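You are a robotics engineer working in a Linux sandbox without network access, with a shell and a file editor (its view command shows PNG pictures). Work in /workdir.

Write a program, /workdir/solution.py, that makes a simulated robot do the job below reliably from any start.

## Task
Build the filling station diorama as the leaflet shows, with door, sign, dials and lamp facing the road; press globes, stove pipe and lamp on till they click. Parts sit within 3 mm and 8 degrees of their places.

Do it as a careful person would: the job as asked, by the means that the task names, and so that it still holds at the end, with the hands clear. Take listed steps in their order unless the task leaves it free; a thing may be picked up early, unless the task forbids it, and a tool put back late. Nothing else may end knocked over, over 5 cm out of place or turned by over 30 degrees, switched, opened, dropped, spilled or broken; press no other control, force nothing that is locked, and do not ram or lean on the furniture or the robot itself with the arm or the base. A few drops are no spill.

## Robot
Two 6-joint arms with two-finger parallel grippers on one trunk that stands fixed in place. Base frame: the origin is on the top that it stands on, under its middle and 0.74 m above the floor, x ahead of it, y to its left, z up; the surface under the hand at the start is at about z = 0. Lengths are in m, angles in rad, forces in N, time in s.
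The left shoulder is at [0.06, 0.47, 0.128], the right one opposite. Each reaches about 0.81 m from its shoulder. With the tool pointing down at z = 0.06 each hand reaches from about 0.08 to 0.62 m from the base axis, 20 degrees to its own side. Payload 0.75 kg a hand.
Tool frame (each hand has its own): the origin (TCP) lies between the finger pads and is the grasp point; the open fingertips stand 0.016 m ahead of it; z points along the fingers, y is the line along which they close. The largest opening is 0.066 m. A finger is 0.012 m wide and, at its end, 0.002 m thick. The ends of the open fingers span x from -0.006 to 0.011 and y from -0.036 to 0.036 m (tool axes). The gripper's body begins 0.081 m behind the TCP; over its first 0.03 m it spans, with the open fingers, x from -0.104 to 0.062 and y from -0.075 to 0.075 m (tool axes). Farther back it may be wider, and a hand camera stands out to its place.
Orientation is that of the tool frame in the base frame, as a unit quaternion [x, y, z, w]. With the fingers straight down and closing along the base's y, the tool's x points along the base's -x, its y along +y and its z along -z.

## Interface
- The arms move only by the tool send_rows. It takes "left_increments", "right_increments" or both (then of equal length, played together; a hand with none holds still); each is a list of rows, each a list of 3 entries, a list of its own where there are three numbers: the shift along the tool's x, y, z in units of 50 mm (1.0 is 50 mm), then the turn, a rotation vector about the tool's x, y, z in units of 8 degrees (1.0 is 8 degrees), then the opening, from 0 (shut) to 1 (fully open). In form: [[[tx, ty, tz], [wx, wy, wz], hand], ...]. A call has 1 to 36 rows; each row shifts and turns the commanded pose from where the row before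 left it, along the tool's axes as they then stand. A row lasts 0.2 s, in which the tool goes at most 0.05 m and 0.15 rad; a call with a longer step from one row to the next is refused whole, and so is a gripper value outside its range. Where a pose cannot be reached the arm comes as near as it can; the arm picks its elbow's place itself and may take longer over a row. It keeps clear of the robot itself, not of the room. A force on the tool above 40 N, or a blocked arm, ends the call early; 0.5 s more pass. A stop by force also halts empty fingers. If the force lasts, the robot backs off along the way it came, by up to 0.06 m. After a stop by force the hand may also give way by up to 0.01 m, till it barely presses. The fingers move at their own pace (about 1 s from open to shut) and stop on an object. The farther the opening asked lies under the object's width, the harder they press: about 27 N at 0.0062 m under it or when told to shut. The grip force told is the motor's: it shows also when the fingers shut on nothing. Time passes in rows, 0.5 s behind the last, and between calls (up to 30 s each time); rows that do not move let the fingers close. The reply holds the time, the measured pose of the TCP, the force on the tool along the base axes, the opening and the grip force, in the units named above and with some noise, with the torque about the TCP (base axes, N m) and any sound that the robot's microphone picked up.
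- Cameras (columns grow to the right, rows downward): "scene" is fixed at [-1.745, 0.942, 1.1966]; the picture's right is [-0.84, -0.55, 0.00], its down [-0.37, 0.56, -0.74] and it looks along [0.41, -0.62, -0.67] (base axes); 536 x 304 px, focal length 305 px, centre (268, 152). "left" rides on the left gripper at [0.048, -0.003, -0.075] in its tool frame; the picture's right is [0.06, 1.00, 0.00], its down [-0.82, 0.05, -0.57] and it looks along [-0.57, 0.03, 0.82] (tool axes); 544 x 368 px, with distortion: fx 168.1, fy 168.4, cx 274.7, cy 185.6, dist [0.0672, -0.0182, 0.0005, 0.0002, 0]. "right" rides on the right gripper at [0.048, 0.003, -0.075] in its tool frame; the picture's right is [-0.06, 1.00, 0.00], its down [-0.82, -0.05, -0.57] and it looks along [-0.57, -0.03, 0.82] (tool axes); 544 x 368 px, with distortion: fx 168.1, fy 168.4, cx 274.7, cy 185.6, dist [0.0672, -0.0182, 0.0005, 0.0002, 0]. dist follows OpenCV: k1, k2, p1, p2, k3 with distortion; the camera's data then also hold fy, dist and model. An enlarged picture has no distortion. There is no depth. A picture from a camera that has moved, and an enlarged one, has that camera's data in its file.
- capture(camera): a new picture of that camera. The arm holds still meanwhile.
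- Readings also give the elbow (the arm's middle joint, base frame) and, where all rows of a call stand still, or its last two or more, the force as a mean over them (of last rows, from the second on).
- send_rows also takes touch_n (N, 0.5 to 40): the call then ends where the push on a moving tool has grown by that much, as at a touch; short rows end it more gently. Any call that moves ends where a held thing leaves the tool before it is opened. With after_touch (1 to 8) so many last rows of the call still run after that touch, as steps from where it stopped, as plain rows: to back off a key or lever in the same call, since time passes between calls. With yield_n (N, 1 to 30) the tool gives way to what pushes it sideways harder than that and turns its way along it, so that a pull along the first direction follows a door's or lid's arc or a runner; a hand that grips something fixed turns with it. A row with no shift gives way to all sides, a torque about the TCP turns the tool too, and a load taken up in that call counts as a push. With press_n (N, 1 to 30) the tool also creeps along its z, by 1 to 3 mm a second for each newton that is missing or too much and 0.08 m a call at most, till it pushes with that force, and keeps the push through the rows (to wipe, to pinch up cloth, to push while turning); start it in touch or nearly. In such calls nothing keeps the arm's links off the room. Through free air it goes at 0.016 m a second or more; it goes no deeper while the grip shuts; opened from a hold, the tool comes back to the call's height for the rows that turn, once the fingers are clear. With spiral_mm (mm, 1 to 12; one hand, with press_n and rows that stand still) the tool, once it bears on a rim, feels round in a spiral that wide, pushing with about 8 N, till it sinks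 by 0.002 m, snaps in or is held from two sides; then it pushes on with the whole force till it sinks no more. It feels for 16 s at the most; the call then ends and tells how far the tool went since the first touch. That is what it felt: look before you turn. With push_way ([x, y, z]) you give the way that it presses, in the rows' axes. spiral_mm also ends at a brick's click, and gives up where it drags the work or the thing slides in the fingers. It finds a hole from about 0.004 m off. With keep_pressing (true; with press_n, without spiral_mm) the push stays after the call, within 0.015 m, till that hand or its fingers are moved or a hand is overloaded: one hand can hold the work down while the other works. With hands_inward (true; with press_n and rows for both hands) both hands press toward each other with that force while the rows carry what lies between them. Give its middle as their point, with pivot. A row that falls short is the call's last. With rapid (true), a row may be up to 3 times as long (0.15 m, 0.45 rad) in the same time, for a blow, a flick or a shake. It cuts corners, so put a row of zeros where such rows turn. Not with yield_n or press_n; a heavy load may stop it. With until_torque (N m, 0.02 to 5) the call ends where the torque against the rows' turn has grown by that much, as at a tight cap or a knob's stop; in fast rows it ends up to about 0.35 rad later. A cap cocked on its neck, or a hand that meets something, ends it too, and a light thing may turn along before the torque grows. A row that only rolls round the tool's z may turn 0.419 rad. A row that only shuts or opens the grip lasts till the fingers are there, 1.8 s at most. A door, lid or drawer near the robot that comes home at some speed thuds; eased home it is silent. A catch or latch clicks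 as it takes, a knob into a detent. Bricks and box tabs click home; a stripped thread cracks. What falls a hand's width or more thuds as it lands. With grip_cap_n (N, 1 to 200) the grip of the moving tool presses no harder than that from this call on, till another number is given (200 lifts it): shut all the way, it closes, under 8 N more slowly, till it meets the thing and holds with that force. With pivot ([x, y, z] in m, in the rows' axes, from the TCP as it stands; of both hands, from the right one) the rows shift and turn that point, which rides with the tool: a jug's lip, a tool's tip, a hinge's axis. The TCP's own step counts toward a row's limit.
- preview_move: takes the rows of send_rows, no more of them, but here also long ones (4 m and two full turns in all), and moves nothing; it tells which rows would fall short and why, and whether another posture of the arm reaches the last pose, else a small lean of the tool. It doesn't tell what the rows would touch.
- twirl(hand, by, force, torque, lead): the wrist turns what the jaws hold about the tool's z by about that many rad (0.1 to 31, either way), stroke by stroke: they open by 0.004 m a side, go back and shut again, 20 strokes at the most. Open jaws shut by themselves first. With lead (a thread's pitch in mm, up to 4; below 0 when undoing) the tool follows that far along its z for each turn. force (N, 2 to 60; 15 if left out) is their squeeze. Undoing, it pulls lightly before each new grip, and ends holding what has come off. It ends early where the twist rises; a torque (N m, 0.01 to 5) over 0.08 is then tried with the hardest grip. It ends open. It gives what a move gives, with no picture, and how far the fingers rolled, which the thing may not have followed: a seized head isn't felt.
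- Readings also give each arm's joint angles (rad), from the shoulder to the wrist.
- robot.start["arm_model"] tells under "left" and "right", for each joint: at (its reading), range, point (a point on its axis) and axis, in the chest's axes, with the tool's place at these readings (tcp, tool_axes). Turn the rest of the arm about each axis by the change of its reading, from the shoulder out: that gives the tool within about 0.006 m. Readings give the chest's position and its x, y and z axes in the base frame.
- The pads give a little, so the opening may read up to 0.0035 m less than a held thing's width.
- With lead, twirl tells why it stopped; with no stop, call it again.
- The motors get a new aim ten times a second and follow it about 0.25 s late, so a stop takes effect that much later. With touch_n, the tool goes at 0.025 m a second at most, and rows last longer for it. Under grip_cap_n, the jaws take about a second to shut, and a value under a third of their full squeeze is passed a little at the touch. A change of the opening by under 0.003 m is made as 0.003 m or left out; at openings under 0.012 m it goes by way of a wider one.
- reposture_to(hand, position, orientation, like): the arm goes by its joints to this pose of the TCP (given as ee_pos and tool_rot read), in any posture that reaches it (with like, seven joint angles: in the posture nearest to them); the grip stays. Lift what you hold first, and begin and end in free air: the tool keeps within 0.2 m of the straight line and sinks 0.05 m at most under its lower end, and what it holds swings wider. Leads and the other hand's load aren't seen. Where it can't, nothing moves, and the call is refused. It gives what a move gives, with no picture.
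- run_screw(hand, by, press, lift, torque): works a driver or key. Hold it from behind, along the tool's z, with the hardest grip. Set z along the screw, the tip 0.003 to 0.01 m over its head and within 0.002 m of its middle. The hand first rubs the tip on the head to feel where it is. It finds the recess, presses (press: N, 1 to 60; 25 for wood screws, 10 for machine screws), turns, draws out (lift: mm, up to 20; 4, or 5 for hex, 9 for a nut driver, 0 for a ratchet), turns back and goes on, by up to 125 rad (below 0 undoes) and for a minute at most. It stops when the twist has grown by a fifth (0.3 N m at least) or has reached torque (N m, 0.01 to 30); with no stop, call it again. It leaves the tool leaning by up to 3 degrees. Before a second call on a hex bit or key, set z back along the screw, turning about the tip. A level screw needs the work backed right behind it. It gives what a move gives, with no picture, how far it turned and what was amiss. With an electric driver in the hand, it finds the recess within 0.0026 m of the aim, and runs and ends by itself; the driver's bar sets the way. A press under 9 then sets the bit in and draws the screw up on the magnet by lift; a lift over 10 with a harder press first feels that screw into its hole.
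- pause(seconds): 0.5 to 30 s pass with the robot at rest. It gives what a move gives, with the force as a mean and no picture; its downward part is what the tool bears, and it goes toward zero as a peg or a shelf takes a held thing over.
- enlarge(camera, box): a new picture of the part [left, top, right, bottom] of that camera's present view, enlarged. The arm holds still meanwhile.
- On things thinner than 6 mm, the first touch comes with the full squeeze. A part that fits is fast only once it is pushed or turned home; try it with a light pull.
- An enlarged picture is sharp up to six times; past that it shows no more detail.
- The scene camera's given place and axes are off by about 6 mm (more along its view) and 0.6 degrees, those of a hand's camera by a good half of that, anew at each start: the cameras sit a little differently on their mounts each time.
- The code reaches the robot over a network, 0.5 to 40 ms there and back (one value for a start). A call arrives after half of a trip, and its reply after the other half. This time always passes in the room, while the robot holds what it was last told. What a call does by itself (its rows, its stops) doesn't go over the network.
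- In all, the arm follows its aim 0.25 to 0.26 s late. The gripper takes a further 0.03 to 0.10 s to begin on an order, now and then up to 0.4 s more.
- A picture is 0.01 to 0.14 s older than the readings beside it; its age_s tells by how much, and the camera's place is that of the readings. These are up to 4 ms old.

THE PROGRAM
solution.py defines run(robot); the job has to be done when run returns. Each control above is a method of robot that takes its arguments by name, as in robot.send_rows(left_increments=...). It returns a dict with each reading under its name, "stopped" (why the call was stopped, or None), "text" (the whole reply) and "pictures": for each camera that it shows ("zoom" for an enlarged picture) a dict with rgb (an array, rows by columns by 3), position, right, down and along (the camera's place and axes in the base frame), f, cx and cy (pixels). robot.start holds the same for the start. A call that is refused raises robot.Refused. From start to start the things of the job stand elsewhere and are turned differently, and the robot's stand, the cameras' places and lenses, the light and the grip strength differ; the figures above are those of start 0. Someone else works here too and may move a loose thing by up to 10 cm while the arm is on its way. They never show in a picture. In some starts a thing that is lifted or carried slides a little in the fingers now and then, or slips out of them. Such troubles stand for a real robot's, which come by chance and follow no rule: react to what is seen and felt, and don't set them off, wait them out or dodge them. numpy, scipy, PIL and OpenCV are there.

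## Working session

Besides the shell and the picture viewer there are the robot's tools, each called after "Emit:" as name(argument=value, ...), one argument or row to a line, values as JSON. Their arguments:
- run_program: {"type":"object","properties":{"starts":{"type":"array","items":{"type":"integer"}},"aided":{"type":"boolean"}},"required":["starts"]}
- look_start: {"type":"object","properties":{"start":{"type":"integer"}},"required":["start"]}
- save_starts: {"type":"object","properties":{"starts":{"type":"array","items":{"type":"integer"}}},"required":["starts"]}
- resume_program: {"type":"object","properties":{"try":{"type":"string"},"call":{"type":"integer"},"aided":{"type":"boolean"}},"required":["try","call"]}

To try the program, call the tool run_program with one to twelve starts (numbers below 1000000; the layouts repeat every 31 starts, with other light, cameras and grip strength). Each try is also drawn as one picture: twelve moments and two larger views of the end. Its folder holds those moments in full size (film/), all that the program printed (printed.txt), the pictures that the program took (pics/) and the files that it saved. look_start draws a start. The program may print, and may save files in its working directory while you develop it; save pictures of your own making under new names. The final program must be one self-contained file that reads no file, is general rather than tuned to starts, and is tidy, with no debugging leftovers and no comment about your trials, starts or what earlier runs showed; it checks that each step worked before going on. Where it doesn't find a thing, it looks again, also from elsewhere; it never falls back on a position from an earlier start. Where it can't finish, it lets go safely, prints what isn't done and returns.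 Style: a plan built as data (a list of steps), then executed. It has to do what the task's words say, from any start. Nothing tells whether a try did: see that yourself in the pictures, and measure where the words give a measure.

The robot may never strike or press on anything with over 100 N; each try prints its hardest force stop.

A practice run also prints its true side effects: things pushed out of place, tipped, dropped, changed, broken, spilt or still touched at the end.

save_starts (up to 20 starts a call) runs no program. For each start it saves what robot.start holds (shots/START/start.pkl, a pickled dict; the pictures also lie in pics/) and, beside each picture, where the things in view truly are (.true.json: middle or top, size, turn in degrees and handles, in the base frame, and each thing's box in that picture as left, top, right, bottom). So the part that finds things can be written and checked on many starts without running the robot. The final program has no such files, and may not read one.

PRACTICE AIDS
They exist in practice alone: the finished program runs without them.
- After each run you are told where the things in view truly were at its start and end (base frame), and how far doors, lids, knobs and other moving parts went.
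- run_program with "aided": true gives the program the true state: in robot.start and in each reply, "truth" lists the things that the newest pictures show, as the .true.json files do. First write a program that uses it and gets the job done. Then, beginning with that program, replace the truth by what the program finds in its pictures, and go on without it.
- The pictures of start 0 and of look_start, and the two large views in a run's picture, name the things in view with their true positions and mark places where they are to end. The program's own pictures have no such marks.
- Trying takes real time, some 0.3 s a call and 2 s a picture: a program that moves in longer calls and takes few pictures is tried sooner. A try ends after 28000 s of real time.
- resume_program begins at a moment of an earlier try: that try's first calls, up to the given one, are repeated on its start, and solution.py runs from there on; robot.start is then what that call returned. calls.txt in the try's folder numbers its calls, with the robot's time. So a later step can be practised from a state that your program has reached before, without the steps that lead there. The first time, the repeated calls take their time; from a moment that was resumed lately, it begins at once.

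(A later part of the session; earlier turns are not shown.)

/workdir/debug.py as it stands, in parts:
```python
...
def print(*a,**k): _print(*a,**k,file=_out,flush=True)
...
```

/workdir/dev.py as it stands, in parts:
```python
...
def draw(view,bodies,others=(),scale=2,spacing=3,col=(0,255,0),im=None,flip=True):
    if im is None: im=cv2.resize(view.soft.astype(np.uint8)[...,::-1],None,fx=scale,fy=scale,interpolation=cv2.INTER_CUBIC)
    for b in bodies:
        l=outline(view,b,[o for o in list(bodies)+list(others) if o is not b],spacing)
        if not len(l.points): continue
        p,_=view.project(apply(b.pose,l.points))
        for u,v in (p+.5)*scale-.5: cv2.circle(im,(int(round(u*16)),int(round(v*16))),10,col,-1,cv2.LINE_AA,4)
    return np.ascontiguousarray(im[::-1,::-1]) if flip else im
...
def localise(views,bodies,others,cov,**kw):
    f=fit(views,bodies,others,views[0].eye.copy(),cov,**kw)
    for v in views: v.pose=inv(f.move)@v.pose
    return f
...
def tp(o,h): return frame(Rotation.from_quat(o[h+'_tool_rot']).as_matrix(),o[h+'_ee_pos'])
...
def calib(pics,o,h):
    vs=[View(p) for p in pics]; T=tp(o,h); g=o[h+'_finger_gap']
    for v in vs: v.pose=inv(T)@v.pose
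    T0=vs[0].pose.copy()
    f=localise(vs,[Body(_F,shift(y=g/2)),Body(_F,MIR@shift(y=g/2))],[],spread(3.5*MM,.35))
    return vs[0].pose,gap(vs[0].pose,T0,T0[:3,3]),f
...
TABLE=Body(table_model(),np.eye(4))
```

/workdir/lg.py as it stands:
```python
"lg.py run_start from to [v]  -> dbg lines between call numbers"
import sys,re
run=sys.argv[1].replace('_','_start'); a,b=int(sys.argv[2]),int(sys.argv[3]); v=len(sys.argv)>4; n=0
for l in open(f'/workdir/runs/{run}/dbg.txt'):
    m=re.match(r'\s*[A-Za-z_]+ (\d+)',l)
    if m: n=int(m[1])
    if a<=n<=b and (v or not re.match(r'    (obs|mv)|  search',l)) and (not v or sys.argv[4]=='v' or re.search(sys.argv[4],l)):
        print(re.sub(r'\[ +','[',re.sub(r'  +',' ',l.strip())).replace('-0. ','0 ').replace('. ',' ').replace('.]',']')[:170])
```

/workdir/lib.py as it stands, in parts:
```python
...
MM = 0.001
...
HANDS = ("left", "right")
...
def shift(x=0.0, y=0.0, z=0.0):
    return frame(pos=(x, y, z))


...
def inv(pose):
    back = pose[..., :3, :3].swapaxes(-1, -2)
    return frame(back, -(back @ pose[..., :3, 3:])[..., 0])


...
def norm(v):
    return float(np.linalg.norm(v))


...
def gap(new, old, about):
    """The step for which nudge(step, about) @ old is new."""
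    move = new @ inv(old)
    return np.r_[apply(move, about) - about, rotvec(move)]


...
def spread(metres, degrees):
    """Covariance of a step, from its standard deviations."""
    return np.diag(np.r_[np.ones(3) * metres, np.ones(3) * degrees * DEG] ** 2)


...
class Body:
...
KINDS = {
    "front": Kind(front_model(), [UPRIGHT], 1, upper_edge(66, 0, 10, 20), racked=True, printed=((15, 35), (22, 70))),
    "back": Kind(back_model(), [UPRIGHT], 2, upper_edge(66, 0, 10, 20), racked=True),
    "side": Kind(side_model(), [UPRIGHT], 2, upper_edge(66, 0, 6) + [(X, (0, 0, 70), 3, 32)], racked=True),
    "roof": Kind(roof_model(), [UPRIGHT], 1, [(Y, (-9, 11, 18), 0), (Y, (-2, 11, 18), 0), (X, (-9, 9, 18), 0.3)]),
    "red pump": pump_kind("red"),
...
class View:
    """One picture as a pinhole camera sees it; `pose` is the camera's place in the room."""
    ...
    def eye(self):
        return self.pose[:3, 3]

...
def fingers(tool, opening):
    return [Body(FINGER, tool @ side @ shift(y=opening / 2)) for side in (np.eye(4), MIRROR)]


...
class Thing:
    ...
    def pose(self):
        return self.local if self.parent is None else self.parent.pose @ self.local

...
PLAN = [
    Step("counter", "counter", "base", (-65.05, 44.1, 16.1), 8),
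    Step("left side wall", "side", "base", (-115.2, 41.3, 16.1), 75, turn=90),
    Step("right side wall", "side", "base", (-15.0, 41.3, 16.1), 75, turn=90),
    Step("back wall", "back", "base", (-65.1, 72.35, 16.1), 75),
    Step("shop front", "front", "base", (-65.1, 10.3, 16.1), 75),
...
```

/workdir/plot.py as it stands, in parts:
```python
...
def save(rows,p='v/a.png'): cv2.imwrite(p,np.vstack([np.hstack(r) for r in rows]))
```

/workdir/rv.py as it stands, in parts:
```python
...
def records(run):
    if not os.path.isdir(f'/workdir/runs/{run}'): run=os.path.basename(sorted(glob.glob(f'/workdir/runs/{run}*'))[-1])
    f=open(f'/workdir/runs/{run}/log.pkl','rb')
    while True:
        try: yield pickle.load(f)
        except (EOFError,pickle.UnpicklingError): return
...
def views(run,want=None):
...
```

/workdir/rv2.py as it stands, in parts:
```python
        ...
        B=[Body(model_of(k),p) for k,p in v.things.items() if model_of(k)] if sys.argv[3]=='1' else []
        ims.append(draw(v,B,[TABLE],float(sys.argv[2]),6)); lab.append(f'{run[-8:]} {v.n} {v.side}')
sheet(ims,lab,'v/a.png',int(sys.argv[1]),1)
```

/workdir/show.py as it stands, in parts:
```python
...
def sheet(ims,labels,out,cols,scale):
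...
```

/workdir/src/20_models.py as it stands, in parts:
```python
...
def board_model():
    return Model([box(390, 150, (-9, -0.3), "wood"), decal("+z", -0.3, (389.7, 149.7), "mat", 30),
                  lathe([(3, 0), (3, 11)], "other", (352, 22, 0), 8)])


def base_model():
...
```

```bash
cd /workdir && python lg.py 035_126 283 305 v | grep -v -E 'board|search' | cut -c1-140 | head -48; echo ......; python lg.py 035_126 571 660 | cut -c1-140 | head -60
```

```text
grip 285 t480 66.0 -> 65.6 F 0.0 moved [0 -0.1 0.1 0 0 0 ]
obs 287 r f312 base sup 0.00 sh 0.00 n 0 step [0 0 0 0 0 0]
obs 287 r f312 roof sup 0.70 sh 0.89 n 337 step [0 0 -0.1 0 0 0 ]
confirm 287 t487 roof 0.69/0.82/0.91 0.69/0.82/0.91 moved [-1.5 -5.9 -0.8 -0.7 0.7 0.2]
mv 288 t489 3 off [-0.2 -0.3 -1.8 -0.2 0.1 0.2] F [12.3 1.8 -1.9]
obs 289 r f258 base sup 0.00 sh 0.00 n 0 step [0 0 0 0 0 0]
obs 289 r f258 roof sup 0.58 sh 0.94 n 240 step [0 0 -0.1 0 0 0 ]
confirm 289 t489 roof 0.69/0.82/0.91 0.59/0.81/0.94 0.69/0.82/0.91 0.59/0.81/0.94 moved [-0.2 -0.5 0.1 0.1 -0.2 0 ]
mv 290 t491 3 off [0 -0.1 -0.5 -0.1 0.2 -0.1] F [2.3 -0.2 4.2]
obs 291 r f245 roof sup 0.70 sh 0.94 n 235 step [0.7 0.3 0.1 0 -0.1 0 ]
mv 292 t492 1 off [-0.2 -1 0 -0.2 0.2 -0.1] F [2.2 0.2 5.5]
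mv 293 t493 4 off [1.1 -1.4 4.7 0.7 -0.5 -0.3] F [-2.6 -4.6 14.7]
mv 294 t494 1 off [1.9 -0.9 4.5 0.3 -0.2 -0.5] F [-16.3 -10.2 19 ]
bear 295 t495 [0 0 0] read [-4.7 -4.8 14 ] moved [0.3 0.3 0.1 -0.1 -0.1 0 ]
Setback: the fingers do not get round the roof.
grip 296 t496 35.1 -> 34.9 F 0.0 moved [0 0 -0.1 0 0 0 ]
mv 297 t497 4 off [-3.3 4.2 -9.9 -0.6 0.6 0.8] F [0.8 1.5 -6.7]
plan 297 t497 roof right 6.8 tilt 36 az 90 cam lo > tilt 36 az 87 cam lo final [-9 11 18] w26 d9
obs 300 r f248 base sup 0.48 sh 0.81 n 208 step [-1.1 1.9 1 0.2 -0.1 0.3]
obs 300 r f248 roof sup 0.61 sh 0.91 n 280 step [0 0 0.1 0.1 0.1 0 ]
confirm 300 t507 roof 0.61/0.50/0.90 0.62/0.50/0.90 moved [-1.6 5.4 4.2 0.2 -0.7 -0.1]
mv 301 t508 2 off [0.7 -2.8 0.4 -0.1 0.1 0.1] F [-7.4 -3.2 1.6]
obs 302 r f197 base sup 0.49 sh 0.80 n 186 step [-0.2 0.6 -0.2 0 0 0.1]
obs 302 r f197 roof sup 0.58 sh 0.86 n 245 step [0 0 0.3 0.3 -0.1 -0.1]
confirm 302 t508 roof 0.62/0.50/0.90 0.58/0.44/0.86 0.61/0.50/0.90 0.58/0.44/0.85 moved [0.6 0.2 0.1 0 0.3 0.3]
mv 303 t510 3 off [0.3 2 1.6 0 -0.4 0.1] F [0.1 -1.1 4.3]
obs 304 r f179 roof sup 0.64 sh 0.88 n 232 step [-0.4 0.1 0.1 0.1 -0.1 -0.2]
mv 305 t511 1 off [0.5 -0.1 -0.3 0 -0.3 0.2] F [1.7 -0.2 3.8]
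......
confirm 573 t946 lamp 0.56/0.55/0.78 0.59/0.59/0.77 moved [1 -0.4 -0.4 -1 -1 -0.3]
clear_grips 573 t946 1.5
confirm 575 t948 lamp 0.56/0.55/0.78 0.54/0.59/0.83 0.57/0.55/0.80 0.54/0.57/0.81 moved [0.9 0.4 0 2.2 2.2 -0.2]
clear_grips 575 t948 1.0
clear_grips 577 t950 0.5
Setback: the right arm cannot reach there.
grip 578 t951 21.7 -> 21.8 F 0.0 moved [0.2 -0.1 0.1 0.1 -0.1 0.1]
plan 578 t951 lamp right 29.4 tilt 11 az 124 cam up > tilt 8 az 139 cam up station [0 0 30] w13 d12
confirm 581 t975 lamp 0.62/0.60/0.78 0.36/0.35/0.46 moved [-1.3 0.2 -0.1 -2.3 -1.3 -0.2]
confirm 583 t976 lamp 0.63/0.59/0.79 0.61/0.59/0.79 0.62/0.61/0.78 0.62/0.59/0.81 moved [0.7 0 0.2 -1.1 0.4 -0.1]
bear 589 t982 [0 0 0] read [-4.2 -1.6 9.9] moved [0 0.1 0 0 -0.2 -0.2]
Setback: the fingers do not get round the lamp.
grip 590 t983 21.7 -> 21.5 F 0.1 moved [-0.1 0 -0.1 0 0.1 0.1]
plan 591 t984 lamp right 29.4 tilt 9 az 127 cam lo > tilt 8 az 139 cam lo station [0 0 30] w13 d12
confirm 594 t1008 lamp 0.49/0.55/0.83 0.51/0.56/0.85 moved [-2.6 -0.7 0.5 0.5 -1 -0.3]
confirm 596 t1010 lamp 0.51/0.56/0.85 0.51/0.50/0.87 0.49/0.55/0.83 0.51/0.50/0.87 moved [0.3 0.3 0.1 0.4 0.4 0.3]
bear 601 t1015 [0 0 0] read [1.9 -1.3 13.9] moved [1.4 0.7 0.3 0.1 -0.7 -0.3]
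Setback: the fingers do not get round the lamp.
grip 602 t1016 21.7 -> 21.5 F 0.0 moved [0 0 0 0 0 0]
plan 603 t1017 lamp right 29.1 tilt 10 az 123 cam up > tilt 8 az 139 cam up station [0 0 30] w13 d12
confirm 606 t1039 lamp 0.59/0.63/0.84 0.58/0.63/0.84 moved [1.6 0.2 -0.3 -1.6 0.6 0.3]
clear_grips 606 t1039 0.5
confirm 608 t1041 lamp 0.59/0.63/0.85 0.59/0.59/0.78 0.57/0.62/0.83 0.61/0.60/0.82 moved [-0.2 0.3 -0.1 -0.8 -0.7 -0.3]
clear_grips 610 t1042 0.5
bear 616 t1048 [0 0 0] read [1.1 -3.1 15.5] moved [0 0.1 0.1 -0.2 0 0 ]
grip 617 t1049 0.0 -> 11.6 F 32.8 moved [-0.6 -2.2 0.1 0.2 -0.3 -0.1]
regain 619 t1051 lamp sup 0.60 sh 0.85 n 123 moved [0.4 0.6 0 2.6 0.9 -0.1]
regain 622 t1059 lamp sup 0.66 sh 0.89 n 122 moved [0 0 0 0.2 -1.3 0 ]
bear 625 t1063 [0 0 0] read [1.2 0.8 2.5] moved [0 0.1 0.1 0.2 0 0 ]
grip 626 t1064 21.7 -> 21.2 F 0.0 moved [0.9 -0.8 -0.9 0.1 -0.1 -0.1]
plan 627 t1065 lamp right 11.6 tilt 20 az -108 cam up > tilt 72 az 88 cam lo final [0 0 30] w13 d12
confirm 630 t1076 lamp 0.52/0.66/0.76 0.51/0.66/0.76 moved [1.2 1 -0.1 -2.8 10.7 -0.2]
clear_grips 630 t1076 2.0
confirm 632 t1078 lamp 0.51/0.66/0.76 0.56/0.56/0.79 0.51/0.66/0.76 0.56/0.57/0.80 moved [-0.7 -0.1 0.1 0.1 -1.3 0.2]
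clear_grips 632 t1078 2.0
clear_grips 634 t1080 2.0
bear 637 t1083 [0 0 0] read [3 3.1 9.3] moved [-0.1 0 0.1 0.1 -0.1 0 ]
Setback: the fingers do not get round the lamp.
grip 638 t1084 21.7 -> 21.0 F 0.0 moved [0 0 0 0 0 0]
plan 639 t1085 lamp right 9.4 tilt 39 az -90 cam lo > tilt 54 az 73 cam up final [0 0 30] w13 d12
confirm 642 t1096 lamp 0.58/0.50/0.80 0.58/0.50/0.80 moved [1 -2.6 0.1 0.1 1.1 -0.1]
clear_grips 642 t1096 0.5
confirm 644 t1097 lamp 0.58/0.50/0.80 0.56/0.47/0.78 0.58/0.50/0.80 0.56/0.47/0.78 moved [0.2 0.2 0 0.4 -0.6 0 ]
clear_grips 644 t1097 0.5
clear_grips 646 t1099 0.5
bear 651 t1103 [0 0 0] read [-1.4 1.3 9.9] moved [0 -0.1 0.1 -0.1 0.1 0 ]
grip 652 t1104 0.0 -> 11.6 F 32.8 moved [-0.4 2.4 0.3 0 0.6 0.2]
regain 654 t1106 lamp sup 0.59 sh 0.81 n 170 moved [0.7 -0.1 1.6 -1.2 7.7 -0.1]
regain 657 t1115 lamp sup 0.64 sh 0.86 n 172 moved [0 -0.3 0.1 -0.1 0.2 0 ]
watch 657 t1115 True offset [2.8 -0.9 34.7 -0.3 0 -0.1] sd [0.39 0.51 0.33 0.32 0.24 0.67]
stand_by 659 t1125 left az 149 out 126 up 50
regain 660 t1125 lamp sup 0.58 sh 0.89 n 95 moved [0.3 0.3 0.1 -0.2 0 -0.2]
watch 660 t1125 True offset [3.8 -2 32.8 -0.7 -0.2 -0.5] sd [0.37 0.32 0.25 0.21 0.23 0.61]
```

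```bash
cd /workdir && cat src/50_arm.py; python lg.py 035_121 513 545 | cut -c1-140 | head -30
```

```text
# ---------------------------------------------------------------- moving an arm

class Setback(Exception):
    """A step didn't go as planned; it may be tried again."""


def line(start, end, shares):
    """Poses along the straight way from one pose to another."""
    step = gap(end, start, start[:3, 3])
    shares = np.asarray(shares)[:, None]
    return frame(Rotation.from_rotvec(shares * step[3:]).as_matrix() @ start[:3, :3], start[:3, 3] + shares * step[:3])


def eased(count):
    """Shares of a way for so many rows, with a soft start and end."""
    return 0.5 - 0.5 * np.cos(np.arange(1, count + 1) * np.pi / count)


class Arm:
    """One arm. Its joints truly stand at their readings plus an offset, some play, and a sag under load.

    `pose` is the tool's true pose as far as it is known. `lead` is how far the command lies ahead
    of the readings: friction holds each joint still till that exceeds its dead band."""
    OFFSET, PLAY, SAG = 2.2 * DEG, 0.12 * DEG, 0.02
    BEARING = 15.0

    def __init__(self, room, hand):
        self.room, self.hand, self.belief = room, hand, room.belief
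        self.errors, self.mount = np.zeros((3, 6)), np.eye(4)
        joint_cov = np.diag(np.repeat([self.OFFSET, self.PLAY, self.SAG], 6) ** 2)
        self.block = self.belief.enrol(self, block_diag(joint_cov, spread(2 * MM, 0.15)))
        self.lead, self.held, self.parked = np.zeros(6), None, False
        self.q = joints(hand, self.read_pose(room.robot.start))
        self.read(room.robot.start)
        self.asked = self.opening
        self.lens = room.robot.start["pictures"][hand]
        mounted = inv(self.read_pose(room.robot.start)) @ View(self.lens).pose
        self.camera = Thing(self.belief, None, self, self.pose @ mounted, spread(3.5 * MM, 0.35))
        self.jaws = Thing(self.belief, None, self, self.pose)

    def read_pose(self, reply):
        return frame(Rotation.from_quat(reply[self.hand + "_tool_rot"]).as_matrix(), reply[self.hand + "_ee_pos"])

    def read(self, reply):
        q = joints(self.hand, self.read_pose(reply))
        kept = np.exp(-np.abs(q - self.q).sum() / 1.5)
        play = slice(self.block.start + 6, self.block.start + 12)
        self.belief.cov[play] *= kept
        self.belief.cov[:, play] *= kept
        self.belief.cov[play, play] += (1 - kept ** 2) * self.PLAY ** 2 * np.eye(6)
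        self.errors[1] *= kept
        self.q, self.opening = q, reply[self.hand + "_finger_gap"]
        self.force = np.array(reply[self.hand + "_wrist_force"])
        self.lever = forward(self.hand, q)[1][2]
        self.correct(np.zeros(24))

    def correct(self, step):
        self.errors += step[:18].reshape(3, 6)
        self.mount = nudge(step[18:], SHOULDER[self.hand]) @ self.mount
        pose, self.jac = forward(self.hand, self.q + self.errors[0] + self.errors[1] + self.errors[2] * self.lever)
        self.pose = self.mount @ pose

    def loosen(self, angle):
        offsets = slice(self.block.start, self.block.start + 6)
        self.belief.cov[offsets, offsets] += angle ** 2 * np.eye(6)

    def loosen_mount(self):
        """Lets the arm's stand take up what the board's place, once settled on, is off by."""
        mount = slice(self.block.start + 18, self.block.stop)
        self.belief.cov[mount, mount] += spread([0.015, 0.015, 0], 0)

    def motion(self):
        jac = np.zeros((6, len(self.belief.cov)))
        by_joint = carry(-self.pose[:3, 3]) @ self.jac
        jac[:, self.block] = np.c_[by_joint, by_joint, by_joint * self.lever, carry(-SHOULDER[self.hand])]
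        return jac

    def aim(self, poses):
        """The readings at which the tool truly stands at a pose, or at each of a stack."""
        q = joints(self.hand, inv(self.mount) @ poses)
        return q - self.errors[0] - self.errors[1] - self.errors[2] * forward(self.hand, q)[1][..., 2, :]

    def reaches(self, poses):
        return slack(self.hand, joints(self.hand, inv(self.mount) @ poses) - self.errors[0])

    def above(self, pose, height):
        """The readings with the tool higher up; it leans away from the shoulder as far as it takes to get there."""
        across = unit(np.cross(pose[:3, 3] - SHOULDER[self.hand], Z))
        q = self.aim(np.array([nudge(np.r_[height * Z, lean * DEG * across], pose[:3, 3]) @ pose
                               for lean in range(0, 41, 8)]))
        q = q[np.argmax(np.minimum(slack(self.hand, q), 0))]
        return np.clip(q, least_angles(q), HIGHEST)

    def place_at(self, q):
        """The tool's true pose at given readings."""
        lever = forward(self.hand, q)[1][..., 2, :]
        return self.mount @ forward(self.hand, q + self.errors[0] + self.errors[2] * lever)[0]

    def send(self, commands):
        """Plays rows that take the commanded joints through the given angles. Returns what stopped them, if any."""
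        poses = forward(self.hand, np.vstack([self.q + self.lead, commands]))[0]
        rows, self.parked = [], False
        for step in inv(poses[:-1]) @ poses[1:]:
            shifts, turns = step[:3, 3] / 0.05, rotvec(step) / (8 * DEG)
            pieces = int(max(norm(shifts), norm(turns)) / 0.98) + 1
            rows += [[(spin(-turns * 8 * DEG * k / pieces) @ shifts / pieces).tolist(), (turns / pieces).tolist(),
                      float(np.clip(self.asked / WIDEST, 0, 1))] for k in range(pieces)]
        for first in range(0, len(rows), 36):
            reply = self.room.call("send_rows", **{self.hand + "_increments": rows[first:first + 36]})
            hitch = reply["stopped"] or ("out of reach" in reply["text"] and "it fell short")
            if hitch:
                break
        self.lead = np.zeros(6) if hitch else commands[-1] - self.q
        return hitch

    def follow(self, path):
        """Takes the readings through the given angles, with each command a dead band ahead."""
        sag, half = dead_band(np.vstack([self.q, path]))
        strain, commands = np.clip((self.lead - sag[0]) / half[0], -1, 1), []
        for k, move in enumerate(np.diff(np.vstack([self.q, path]), axis=0), 1):
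            strain = np.clip(strain + 8 * move / half[k], -1, 1)
            commands.append(path[k - 1] + sag[k] + strain * half[k])
        hitch = self.send(np.array(commands))
        if hitch:
            raise Setback(f"the {self.hand} arm did not get there: {hitch}")
        return strain

    def go(self, path):
        """Follows a path through free air. What the dead bands can't account for is taken as a steady pull."""
        strain = self.follow(path)
        sag, half = dead_band(self.q)
        low, high = np.where(strain >= 1, 0.5, -1), np.where(strain <= -1, -0.5, 1)
        self.lead = np.clip(self.lead, sag + low * half, sag + high * half)

    def straight(self, pose, pace):
        """The readings along the straight way to a pose, at no more than `pace` metres a row."""
        step = gap(pose, self.pose, self.pose[:3, 3])
        return self.aim(line(self.pose, pose, eased(int(1.6 * max(norm(step[:3]) / pace, norm(step[3:]) / 0.1)) + 1)))

    def glide(self, pose, pace=0.02):
        if self.reaches(pose) < -0.12:
            raise Setback(f"the {self.hand} arm cannot reach there")
        self.go(self.straight(pose, pace))

    def miss(self, pose, point):
        """The step that is left to a pose, about a point."""
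        return gap(pose, self.pose, point)

    def close_in(self, pose, within, point=None, tries=6):
        """Corrects the tool's pose till a point that rides on it lies within a distance of its aim, or is held up."""
        local, before = np.zeros(3) if point is None else apply(inv(self.pose), point), np.full(6, np.inf)
        for _ in range(tries):
            left = self.miss(pose, apply(self.pose, local))
            if norm(left[:3]) < within and norm(left[3:]) < 0.5 * DEG + 5 * within:
                break
            if left[2] < 0 and self.force[2] > self.BEARING:
                self.relax()
                break
            if norm(left[:3]) > 3.5 * MM and norm((left - before)[:3]) < 0.5 * MM:
                raise Setback(f"the {self.hand} hand is held up")
            before = left
            self.glide(pose)

    def swing(self, stops):
        """Moves joint by joint through a list of postures."""
        path = []
        for start, end in zip([self.q] + stops, stops):
            shares = np.linspace(0, 1, 21)[:, None]
            poses = forward(self.hand, start + shares * (end - start))[0]
            steps = inv(poses[:-1]) @ poses[1:]
            longest = max(np.linalg.norm(steps[:, :3, 3], axis=1).max() / 0.042,
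                          np.linalg.norm(rotvec(steps), axis=1).max() / 0.125)
            path.extend(start + eased(int(32 * longest) + 1)[:, None] * (end - start))
        self.go(np.array(path))

    def grip(self, opening):
        self.asked = opening
        self.send(np.tile(self.q + self.lead, (2, 1)))

    def bear(self, force, point, posture):
        """Leans on what the tool touches at a point in that posture, with a force beyond the joints' friction."""
        strain = self.jac.T @ np.r_[force, np.cross(point - self.pose[:3, 3], force)] / STIFFNESS
        sag, half = dead_band(posture)
        self.send(np.linspace(self.q + self.lead, posture + sag + strain + half * np.tanh(strain / half), 4)[1:])

    def relax(self):
        self.bear(np.zeros(3), self.pose[:3, 3], self.q)
confirm 515 t806 lamp 0.56/0.33/0.87 0.26/0.17/0.51 moved [-0.3 1 0.9 6.7 -7.8 -0.7]
confirm 517 t808 lamp 0.56/0.33/0.87 0.55/0.27/0.86 0.58/0.33/0.88 0.55/0.27/0.86 moved [-0.1 -0.5 -0.3 -0.2 0.5 0 ]
Setback: the right arm cannot reach there.
grip 522 t813 15.0 -> 14.8 F 0.1 moved [0.1 0.2 -0.1 0 0 0 ]
plan 523 t814 lamp right 31.0 tilt 42 az 125 cam up > tilt 42 az 5 cam up station [0 0 30] w13 d12
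confirm 525 t851 lamp 0.64/0.58/0.86 0.38/0.29/0.54 moved [0.2 0.2 0.2 0.5 0 0.1]
confirm 527 t853 lamp 0.63/0.57/0.84 0.68/0.52/0.89 0.45/0.48/0.63 0.68/0.52/0.88 moved [-0.1 0.3 0.2 -0.4 0.1 0.1]
grip 534 t860 0.0 -> 11.4 F 33.3 moved [-0.1 0.5 -1 -0.1 -0.2 -0.1]
regain 536 t862 lamp sup 0.74 sh 0.92 n 126 moved [-0.2 -0.5 0.1 -0.1 0.3 0.6]
regain 540 t877 lamp sup 0.74 sh 0.91 n 124 moved [-1 -1.3 5.6 8.2 -9 -0.5]
bear 545 t884 [0 0 0] read [-0.1 -1.9 0.2] moved [0.1 0.3 0.1 0.1 -0.1 0.1]
```

```bash
cd /workdir && grep -E "plan (282|570)" runs/035_start126/dbg.txt; python lg.py 035_126 583 617 v | grep -v -E 'search|confirm' | cut -c1-120 | head -60; cat > rv3.py <<'E'
"rv3.py cols scale run:calls -> with finger outlines"
from rv import *
ims=[];lab=[]
def model_of(name):
    if name=='board': return board_model()
    if name=='base': return base_model()
    return next((KINDS[s.kind].model for s in PLAN if s.name==name),None)
for a in sys.argv[3:]:
    run,calls=a.split(':'); run=run.replace('_','_start')
    for v in views(run,set(eval('['+calls+']'))).values():
        B=[Body(model_of(k),p) for k,p in v.things.items() if model_of(k)]
        im=draw(v,B,[TABLE],float(sys.argv[2]),6,flip=False); H=v.hand; v.hand=[]
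        ims.append(draw(v,H,[],float(sys.argv[2]),6,(0,0,255),im)); lab.append(f'{run[-8:]} {v.n} {v.side}')
sheet(ims,lab,'v/a.png',int(sys.argv[1]),1)
E
python rv3.py 3 1.0 035_126:289,291,304,585,598,610
```

```text
  plan 282 t467 roof right 6.5 tilt 24 az   89 cam up > tilt 24 az   87 cam up final [-2. 11. 18.] w26 d12 
  plan 570 t932 lamp right 13.7 tilt 23 az    3 cam up > tilt 72 az  103 cam lo final [ 0.  0. 30.] w13 d12 
obs 583 r f302 base sup 0.00 sh 0.00 n 0 step [0 0 0 0 0 0]
obs 583 r f302 board sup 0.00 sh 0.66 n 42 step [0 0.3 0.1 0 0 0 ]
obs 583 r f302 lamp sup 0.62 sh 0.82 n 143 step [0 0 -0.3 0.9 0.5 0.1]
mv 584 t978 3 off [-0.6 -1.5 -1.4 -0.2 -0.1 0 ] F [1.4 -0.1 4.7]
obs 585 r f291 lamp sup 0.59 sh 0.81 n 151 step [0.2 0.1 -0.1 1.2 0.4 0 ]
mv 586 t979 1 off [-0.8 -0.4 -1 -0.2 0.1 0.3] F [-7.3 -1 1 ]
mv 587 t980 1 off [0.5 0.7 0.1 0.3 0.3 -0.2] F [-0.2 0.2 -3.9]
mv 588 t981 4 off [1.8 -1.3 4.5 0.1 -0.1 -0.5] F [-0.2 -1.2 19.7]
bear 589 t982 [0 0 0] read [-4.2 -1.6 9.9] moved [0 0.1 0 0 -0.2 -0.2]
Setback: the fingers do not get round the lamp.
grip 590 t983 21.7 -> 21.5 F 0.1 moved [-0.1 0 -0.1 0 0.1 0.1]
mv 591 t984 4 off [-0.5 1.1 -4.9 -0.3 -0.1 0 ] F [0.2 -0.1 -6.1]
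plan 591 t984 lamp right 29.4 tilt 9 az 127 cam lo > tilt 8 az 139 cam lo station [0 0 30] w13 d12
obs 594 r f326 base sup 0.00 sh 0.00 n 0 step [0 0 0 0 0 0]
obs 594 r f326 board sup 0.59 sh 0.86 n 55 step [-0.9 -1.1 -0.3 -0.1 -0.4 0 ]
obs 594 r f326 lamp sup 0.51 sh 0.85 n 124 step [0.1 -0.1 0.1 0.9 0.3 0.1]
mv 595 t1010 3 off [1.3 -0.1 -0.1 -0.1 -0.1 0 ] F [-7.5 -1 -0.5]
obs 596 r f350 base sup 0.00 sh 0.00 n 0 step [0 0 0 0 0 0]
obs 596 r f350 board sup 0.67 sh 0.87 n 42 step [0 0 -0.1 -0.1 0 0.1]
obs 596 r f350 lamp sup 0.51 sh 0.86 n 119 step [0 0 -0.2 1 0.6 0.2]
mv 597 t1011 3 off [0.9 -0.4 1.5 0.1 -0.1 -0.3] F [2 0.2 3.9]
obs 598 r f370 lamp sup 0.47 sh 0.87 n 135 step [-0.1 -0.2 -0.5 0.7 0.6 0.1]
mv 599 t1012 1 off [-0.1 0.8 -0.2 0 0.2 0.2] F [-0.4 0.2 3.6]
mv 600 t1013 4 off [0.7 -1.7 4 0.3 0.1 -0.2] F [-2 -3.4 23.6]
bear 601 t1015 [0 0 0] read [1.9 -1.3 13.9] moved [1.4 0.7 0.3 0.1 -0.7 -0.3]
Setback: the fingers do not get round the lamp.
grip 602 t1016 21.7 -> 21.5 F 0.0 moved [0 0 0 0 0 0]
mv 603 t1017 4 off [-0.8 2.3 -5.8 0.1 -0.2 0.4] F [0.3 1.3 -6.5]
plan 603 t1017 lamp right 29.1 tilt 10 az 123 cam up > tilt 8 az 139 cam up station [0 0 30] w13 d12
obs 606 r f326 base sup 0.00 sh 0.92 n 11 step [-0.1 -0.2 -0.2 0 0.1 0 ]
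obs 606 r f326 board sup 0.74 sh 0.83 n 57 step [0.3 1.2 0.4 0.1 0 0 ]
obs 606 r f326 lamp sup 0.59 sh 0.85 n 137 step [0 0 -0.1 0.4 0.3 0.1]
clear_grips 606 t1039 0.5
mv 607 t1041 2 off [-0.6 0.6 0.5 -0.2 -0.1 -0.1] F [9.5 1.1 -1.1]
obs 608 r f303 base sup 0.00 sh 0.00 n 0 step [0 0 0 0 0 0]
obs 608 r f303 board sup 0.00 sh 0.66 n 42 step [0.1 0.6 0 0 0 0 ]
obs 608 r f303 lamp sup 0.62 sh 0.81 n 141 step [0 0 -0.2 1 0.6 0.1]
mv 609 t1042 3 off [0 -1 -0.9 0.2 0.2 0.2] F [2 -0.2 4.6]
obs 610 r f291 lamp sup 0.60 sh 0.80 n 151 step [0.5 0.2 -0.3 1.2 0.3 0 ]
clear_grips 610 t1042 0.5
mv 611 t1043 1 off [-1 1.2 -1.8 -0.3 0 -0.1] F [2.9 0.7 2.5]
mv 612 t1044 1 off [-1.2 -0.7 -1.6 0 0.2 -0.2] F [-2.6 1.2 -4.9]
mv 613 t1045 1 off [-0.3 0 0.1 0.2 0.1 0 ] F [1.6 0.4 -6.2]
mv 614 t1046 4 off [1.5 -1.4 4 0.3 0 0 ] F [1 -2.2 15 ]
mv 615 t1047 1 off [1.5 -1.3 3.7 0 -0.6 -0.7] F [-1.1 -2.6 21.8]
bear 616 t1048 [0 0 0] read [1.1 -3.1 15.5] moved [0 0.1 0.1 -0.2 0 0 ]
grip 617 t1049 0.0 -> 11.6 F 32.8 moved [-0.6 -2.2 0.1 0.2 -0.3 -0.1]
```

View /workdir/v/a.png

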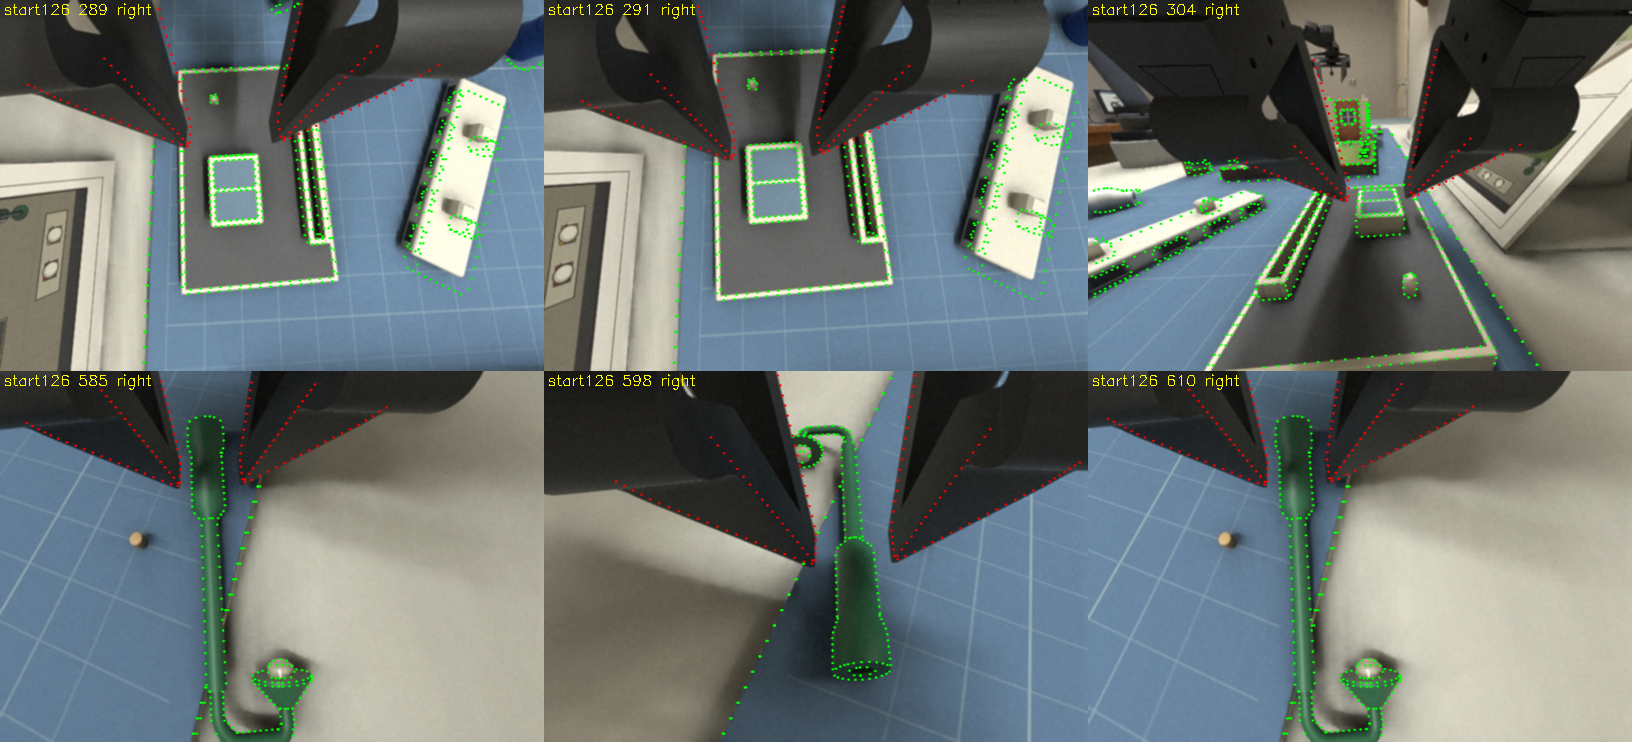

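```bash
cd /workdir && cat > t74.py <<'E'
"camera calibration: start picture against later whole views"
from rv import *
U6=np.r_[[1000]*3,[180/np.pi]*3]
def first(run,n=40):
    for r in records(run):
        if r[0]>n: return
        yield r
for d in sorted(sum((glob.glob(f'/workdir/runs/{r}*') for r in sys.argv[1:]),[])):
    run=os.path.basename(d); R=list(first(run)); start=R[0][2]
    for h in HANDS:
        m0,s0,f0=calib([start['pictures'][h]],start,h)
        caps=[r[4] for r in R if r[1]=='call' and r[2]=='capture' and r[3]['camera']==h]
        st=start; outs=[]
        for c in caps:
            o=dict(start); o.update(c)
            if h+'_ee_pos' not in c:
                k=[r for r in R if r[1]=='call' and r[4] is c][0][0]
                for r in R:
                    if r[1]=='call' and r[0]<k: o.update(r[4])
            outs.append(calib([c['pictures'][h]],o,h))
        S=np.array([o[1] for o in outs])*U6; med=np.median(S,0)
        print(run[4:],h[0],'sup %.2f'%f0.support,'first',(s0*U6)[:3].round(1),'later',med[:3].round(1),'sd',S.std(0)[:3].round(1),'sup %.2f'%np.mean([o[2].support for o in outs]),'DIFF %.1f'%norm((s0*U6-med)[:3]))
E
python t74.py 035 | sed 's/  */ /g'
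```

```text
start117 l sup 0.23 first [ 1.1 -2. -2.7] later [ 1.2 -1.8 -2.7] sd [0.2 0.4 0.2] sup 0.17 DIFF 0.3
start117 r sup 0.38 first [-0.7 1.6 0.9] later [-0.8 1.7 0.5] sd [0.3 0.2 0.2] sup 0.38 DIFF 0.5
start120 l sup 0.31 first [0.4 2.9 1.9] later [0.2 2.7 1.5] sd [0.2 0.2 0.1] sup 0.26 DIFF 0.5
start120 r sup 0.43 first [1.7 2.1 0.6] later [1.7 2.1 0.4] sd [0.3 0.3 0.2] sup 0.43 DIFF 0.2
start121 l sup 0.52 first [ 1.3 -3.5 -3. ] later [ 1.2 -3.6 -2.8] sd [0.3 0.2 0.1] sup 0.51 DIFF 0.3
start121 r sup 0.47 first [-5.4 0.9 4.4] later [-5.2 0.8 4.4] sd [0.3 0.1 0.1] sup 0.44 DIFF 0.3
start122 l sup 0.32 first [-2.3 -2.7 7. ] later [-2.4 -2.5 6.9] sd [0.2 0.1 0.1] sup 0.30 DIFF 0.3
start122 r sup 0.20 first [-4.8 3.1 -0.8] later [-4.7 3.1 -0.5] sd [0.3 0.2 0.1] sup 0.22 DIFF 0.3
start123 l sup 0.44 first [ 4.7 3. -1.2] later [ 4.6 3.1 -1.3] sd [0.1 0.2 0.2] sup 0.45 DIFF 0.2
start123 r sup 0.43 first [ 0.9 -4.1 -0.8] later [ 1. -4.1 -0.8] sd [0.1 0.1 0.2] sup 0.47 DIFF 0.1
start124 l sup 0.53 first [ 0.6 -2.9 0.4] later [ 0.3 -3. 0.3] sd [0.2 0.3 0.3] sup 0.48 DIFF 0.3
start124 r sup 0.47 first [-1.7 -0.4 1.5] later [-1.5 -0.4 1.3] sd [0.1 0.2 0.1] sup 0.48 DIFF 0.3
start125 l sup 0.38 first [-1.7 1.5 1.1] later [-1.7 1.6 1.1] sd [0.2 0.2 0.1] sup 0.36 DIFF 0.1
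start125 r sup 0.35 first [ 6. -0.7 -3.8] later [ 5.9 -0.4 -3.8] sd [0.3 0.2 0.2] sup 0.32 DIFF 0.3
start126 l sup 0.22 first [ 0.9 -2.4 -4.7] later [ 0.8 -2.4 -4.7] sd [0.1 0.4 0.2] sup 0.25 DIFF 0.2
start126 r sup 0.42 first [ 8.6 -2.1 -7.6] later [ 4.8 -2. 1.2] sd [1.8 2.2 4.6] sup 0.36 DIFF 9.6
start127 l sup 0.44 first [-3.5 -0.9 4.1] later [-3.4 -1.1 3.9] sd [0.2 0.1 0.1] sup 0.43 DIFF 0.2
start127 r sup 0.45 first [ 0.4 -5.2 3.1] later [ 0.5 -5.3 2.9] sd [0.2 0.1 0.1] sup 0.44 DIFF 0.2
start128 l sup 0.49 first [-2.8 -0.2 1.1] later [-2.5 -0. 1.4] sd [0.2 0.1 0. ] sup 0.44 DIFF 0.5
start128 r sup 0.34 first [ 1.8 0.7 -1.5] later [ 1.9 0.6 -1.5] sd [0.1 0.1 0.1] sup 0.36 DIFF 0.1
```

```bash
cd /workdir && cat > t75.py <<'E'
"camera calibration with multi-start along the view"
from rv import *
U6=np.r_[[1000]*3,[180/np.pi]*3]
seen=set(); rows=[]
for d in sorted(glob.glob('/workdir/runs/0[23]*_start*'),reverse=True):
    st=int(d.split('start')[1])
    if st in seen or not os.path.exists(d+'/log.pkl'): continue
    start=next(records(os.path.basename(d)))[2]
    if start.get('time',1)>0.01: continue
    seen.add(st)
    for h in HANDS:
        v=View(start['pictures'][h]); v.pose=inv(tp(start,h))@v.pose; g=start[h+'_finger_gap']; T0=v.pose.copy(); res=[]
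        for a in (0,-5,5,-10,10,-15,15):
            v.pose=T0@shift(z=a*MM)
            f=localise([v],fingers(np.eye(4),g),[],spread(3.5*MM,.35))
            res.append((f.shape,f.support,f.count,*(gap(inv(T0)@v.pose,np.eye(4),np.zeros(3))*U6)))
        res=np.array(res); b=res[(res[:,0]+res[:,1]/2).argmax()]; rows.append(np.r_[st,h=='right',b,res[0]])
        if norm(b[3:6]-res[0,3:6])>1: print(st,h,'plain',res[0,:6].round(2),'best',b[:6].round(2)); 
        if st==126 and h=='right': print(res.round(2))
rows=np.array(rows); np.save('v/cal.npy',rows); print(len(rows),'sd',rows[:,5:11].std(0),'mean',rows[:,5:11].mean(0),'max',np.abs(rows[:,5:11]).max(0),'shape min',np.sort(rows[:,2])[:6])
E
python t75.py
```

```text
[[  0.92   0.42  87.    -2.59  -2.55 -11.09  -0.01  -0.1   -0.23]
 [  0.92   0.42  88.    -2.6   -2.48 -11.26   0.01  -0.11  -0.23]
 [  0.59   0.26 127.    -2.14  -7.84   8.07   0.11  -0.13  -0.19]
 [  0.92   0.42  87.    -2.6   -2.41 -11.41   0.02  -0.11  -0.24]
 [  0.58   0.26 128.    -2.13  -7.87   8.2    0.12  -0.12  -0.18]
 [  0.91   0.42  88.    -2.6   -2.36 -11.56   0.03  -0.12  -0.24]
 [  0.58   0.26 128.    -2.14  -7.95   8.34   0.1   -0.11  -0.17]]
150 sd [2.1295 2.0004 3.924  0.0905 0.0875 0.1788] mean [ 0.0049 -0.1157  0.7868  0.1056  0.0073  0.0045] max [ 5.6945  5.8823 11.5596  0.433   0.2433  0.5323] shape min [0.8619 0.8798 0.8845 0.8858 0.8865 0.8876]
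```

```bash
cd /workdir && ls && wc -l src/*.py && grep -n "calibrate" src/*.py && cat t75.py
```

```text
an1.py
build.py
ck.py
crop.py
debug.py
dev.py
e1.py
e2.py
e3.py
e4.py
ed.py
exlib.py
fake.py
final_a.py
fitdims.py
jl.py
kin_test.py
lg.py
lib.py
mont.py
pal.py
pics
plot.py
rp.py
runs
rv.py
rv2.py
rv3.py
shots
show.py
sm.sh
solution.py
src
src_ctx10
src_ctx11
src_ctx3
src_ctx4
src_ctx5
src_ctx6
src_ctx7
src_ctx8
src_ctx9
st.py
start0
t1.py
t10.py
t11.py
t12.py
t13.py
t14.py
t15.py
t16.py
t2.py
t20.out
t20.py
t21.py
t22.py
t23.py
t24.py
t25.py
t26.py
t27.py
t28.py
t29.py
t3.py
t30.py
t30b.py
t31.py
t32.py
t33.py
t34.py
t35.py
t36.py
t37.py
t38.py
t39.py
t4.py
t40.py
t41.py
t42.py
t43.py
t44.py
t45.py
t46.py
t47.py
t48.py
t49.py
t5.py
t50.py
t51.py
t52.py
t53.py
t54.py
t55.py
t56.py
t57.py
t58.py
t59.py
t6.py
t60.py
t61.py
t62.py
t63.py
t64.py
t65.py
t66.py
t67.py
t68.py
t69.py
t7.py
t70.py
t71.py
t72.py
t73.py
t74.py
t75.py
t8.py
t9.py
tab.py
v
x1.py
x2.py
x3.py
x4.py
x5.py
x6.py
x7.py
x8.py
    22 src/00_head.py
    59 src/05_paints.py
   213 src/10_geom.py
   190 src/20_models.py
    86 src/25_kit.py
   225 src/30_vision.py
   368 src/35_detect.py
   131 src/40_kin.py
    76 src/45_belief.py
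   189 src/50_arm.py
   272 src/55_room.py
    49 src/58_parts.py
   151 src/60_survey.py
   160 src/65_grasp.py
   204 src/70_handle.py
   156 src/75_insert.py
    63 src/80_job.py
    40 src/90_plan.py
  2654 total
src/55_room.py:148:    def calibrate(self, view):
src/60_survey.py:47:        room.calibrate(view)
"camera calibration with multi-start along the view"
from rv import *
U6=np.r_[[1000]*3,[180/np.pi]*3]
seen=set(); rows=[]
for d in sorted(glob.glob('/workdir/runs/0[23]*_start*'),reverse=True):
    st=int(d.split('start')[1])
    if st in seen or not os.path.exists(d+'/log.pkl'): continue
    start=next(records(os.path.basename(d)))[2]
    if start.get('time',1)>0.01: continue
    seen.add(st)
    for h in HANDS:
        v=View(start['pictures'][h]); v.pose=inv(tp(start,h))@v.pose; g=start[h+'_finger_gap']; T0=v.pose.copy(); res=[]
        for a in (0,-5,5,-10,10,-15,15):
            v.pose=T0@shift(z=a*MM)
            f=localise([v],fingers(np.eye(4),g),[],spread(3.5*MM,.35))
            res.append((f.shape,f.support,f.count,*(gap(inv(T0)@v.pose,np.eye(4),np.zeros(3))*U6)))
        res=np.array(res); b=res[(res[:,0]+res[:,1]/2).argmax()]; rows.append(np.r_[st,h=='right',b,res[0]])
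        if norm(b[3:6]-res[0,3:6])>1: print(st,h,'plain',res[0,:6].round(2),'best',b[:6].round(2)); 
        if st==126 and h=='right': print(res.round(2))
rows=np.array(rows); np.save('v/cal.npy',rows); print(len(rows),'sd',rows[:,5:11].std(0),'mean',rows[:,5:11].mean(0),'max',np.abs(rows[:,5:11]).max(0),'shape min',np.sort(rows[:,2])[:6])
```

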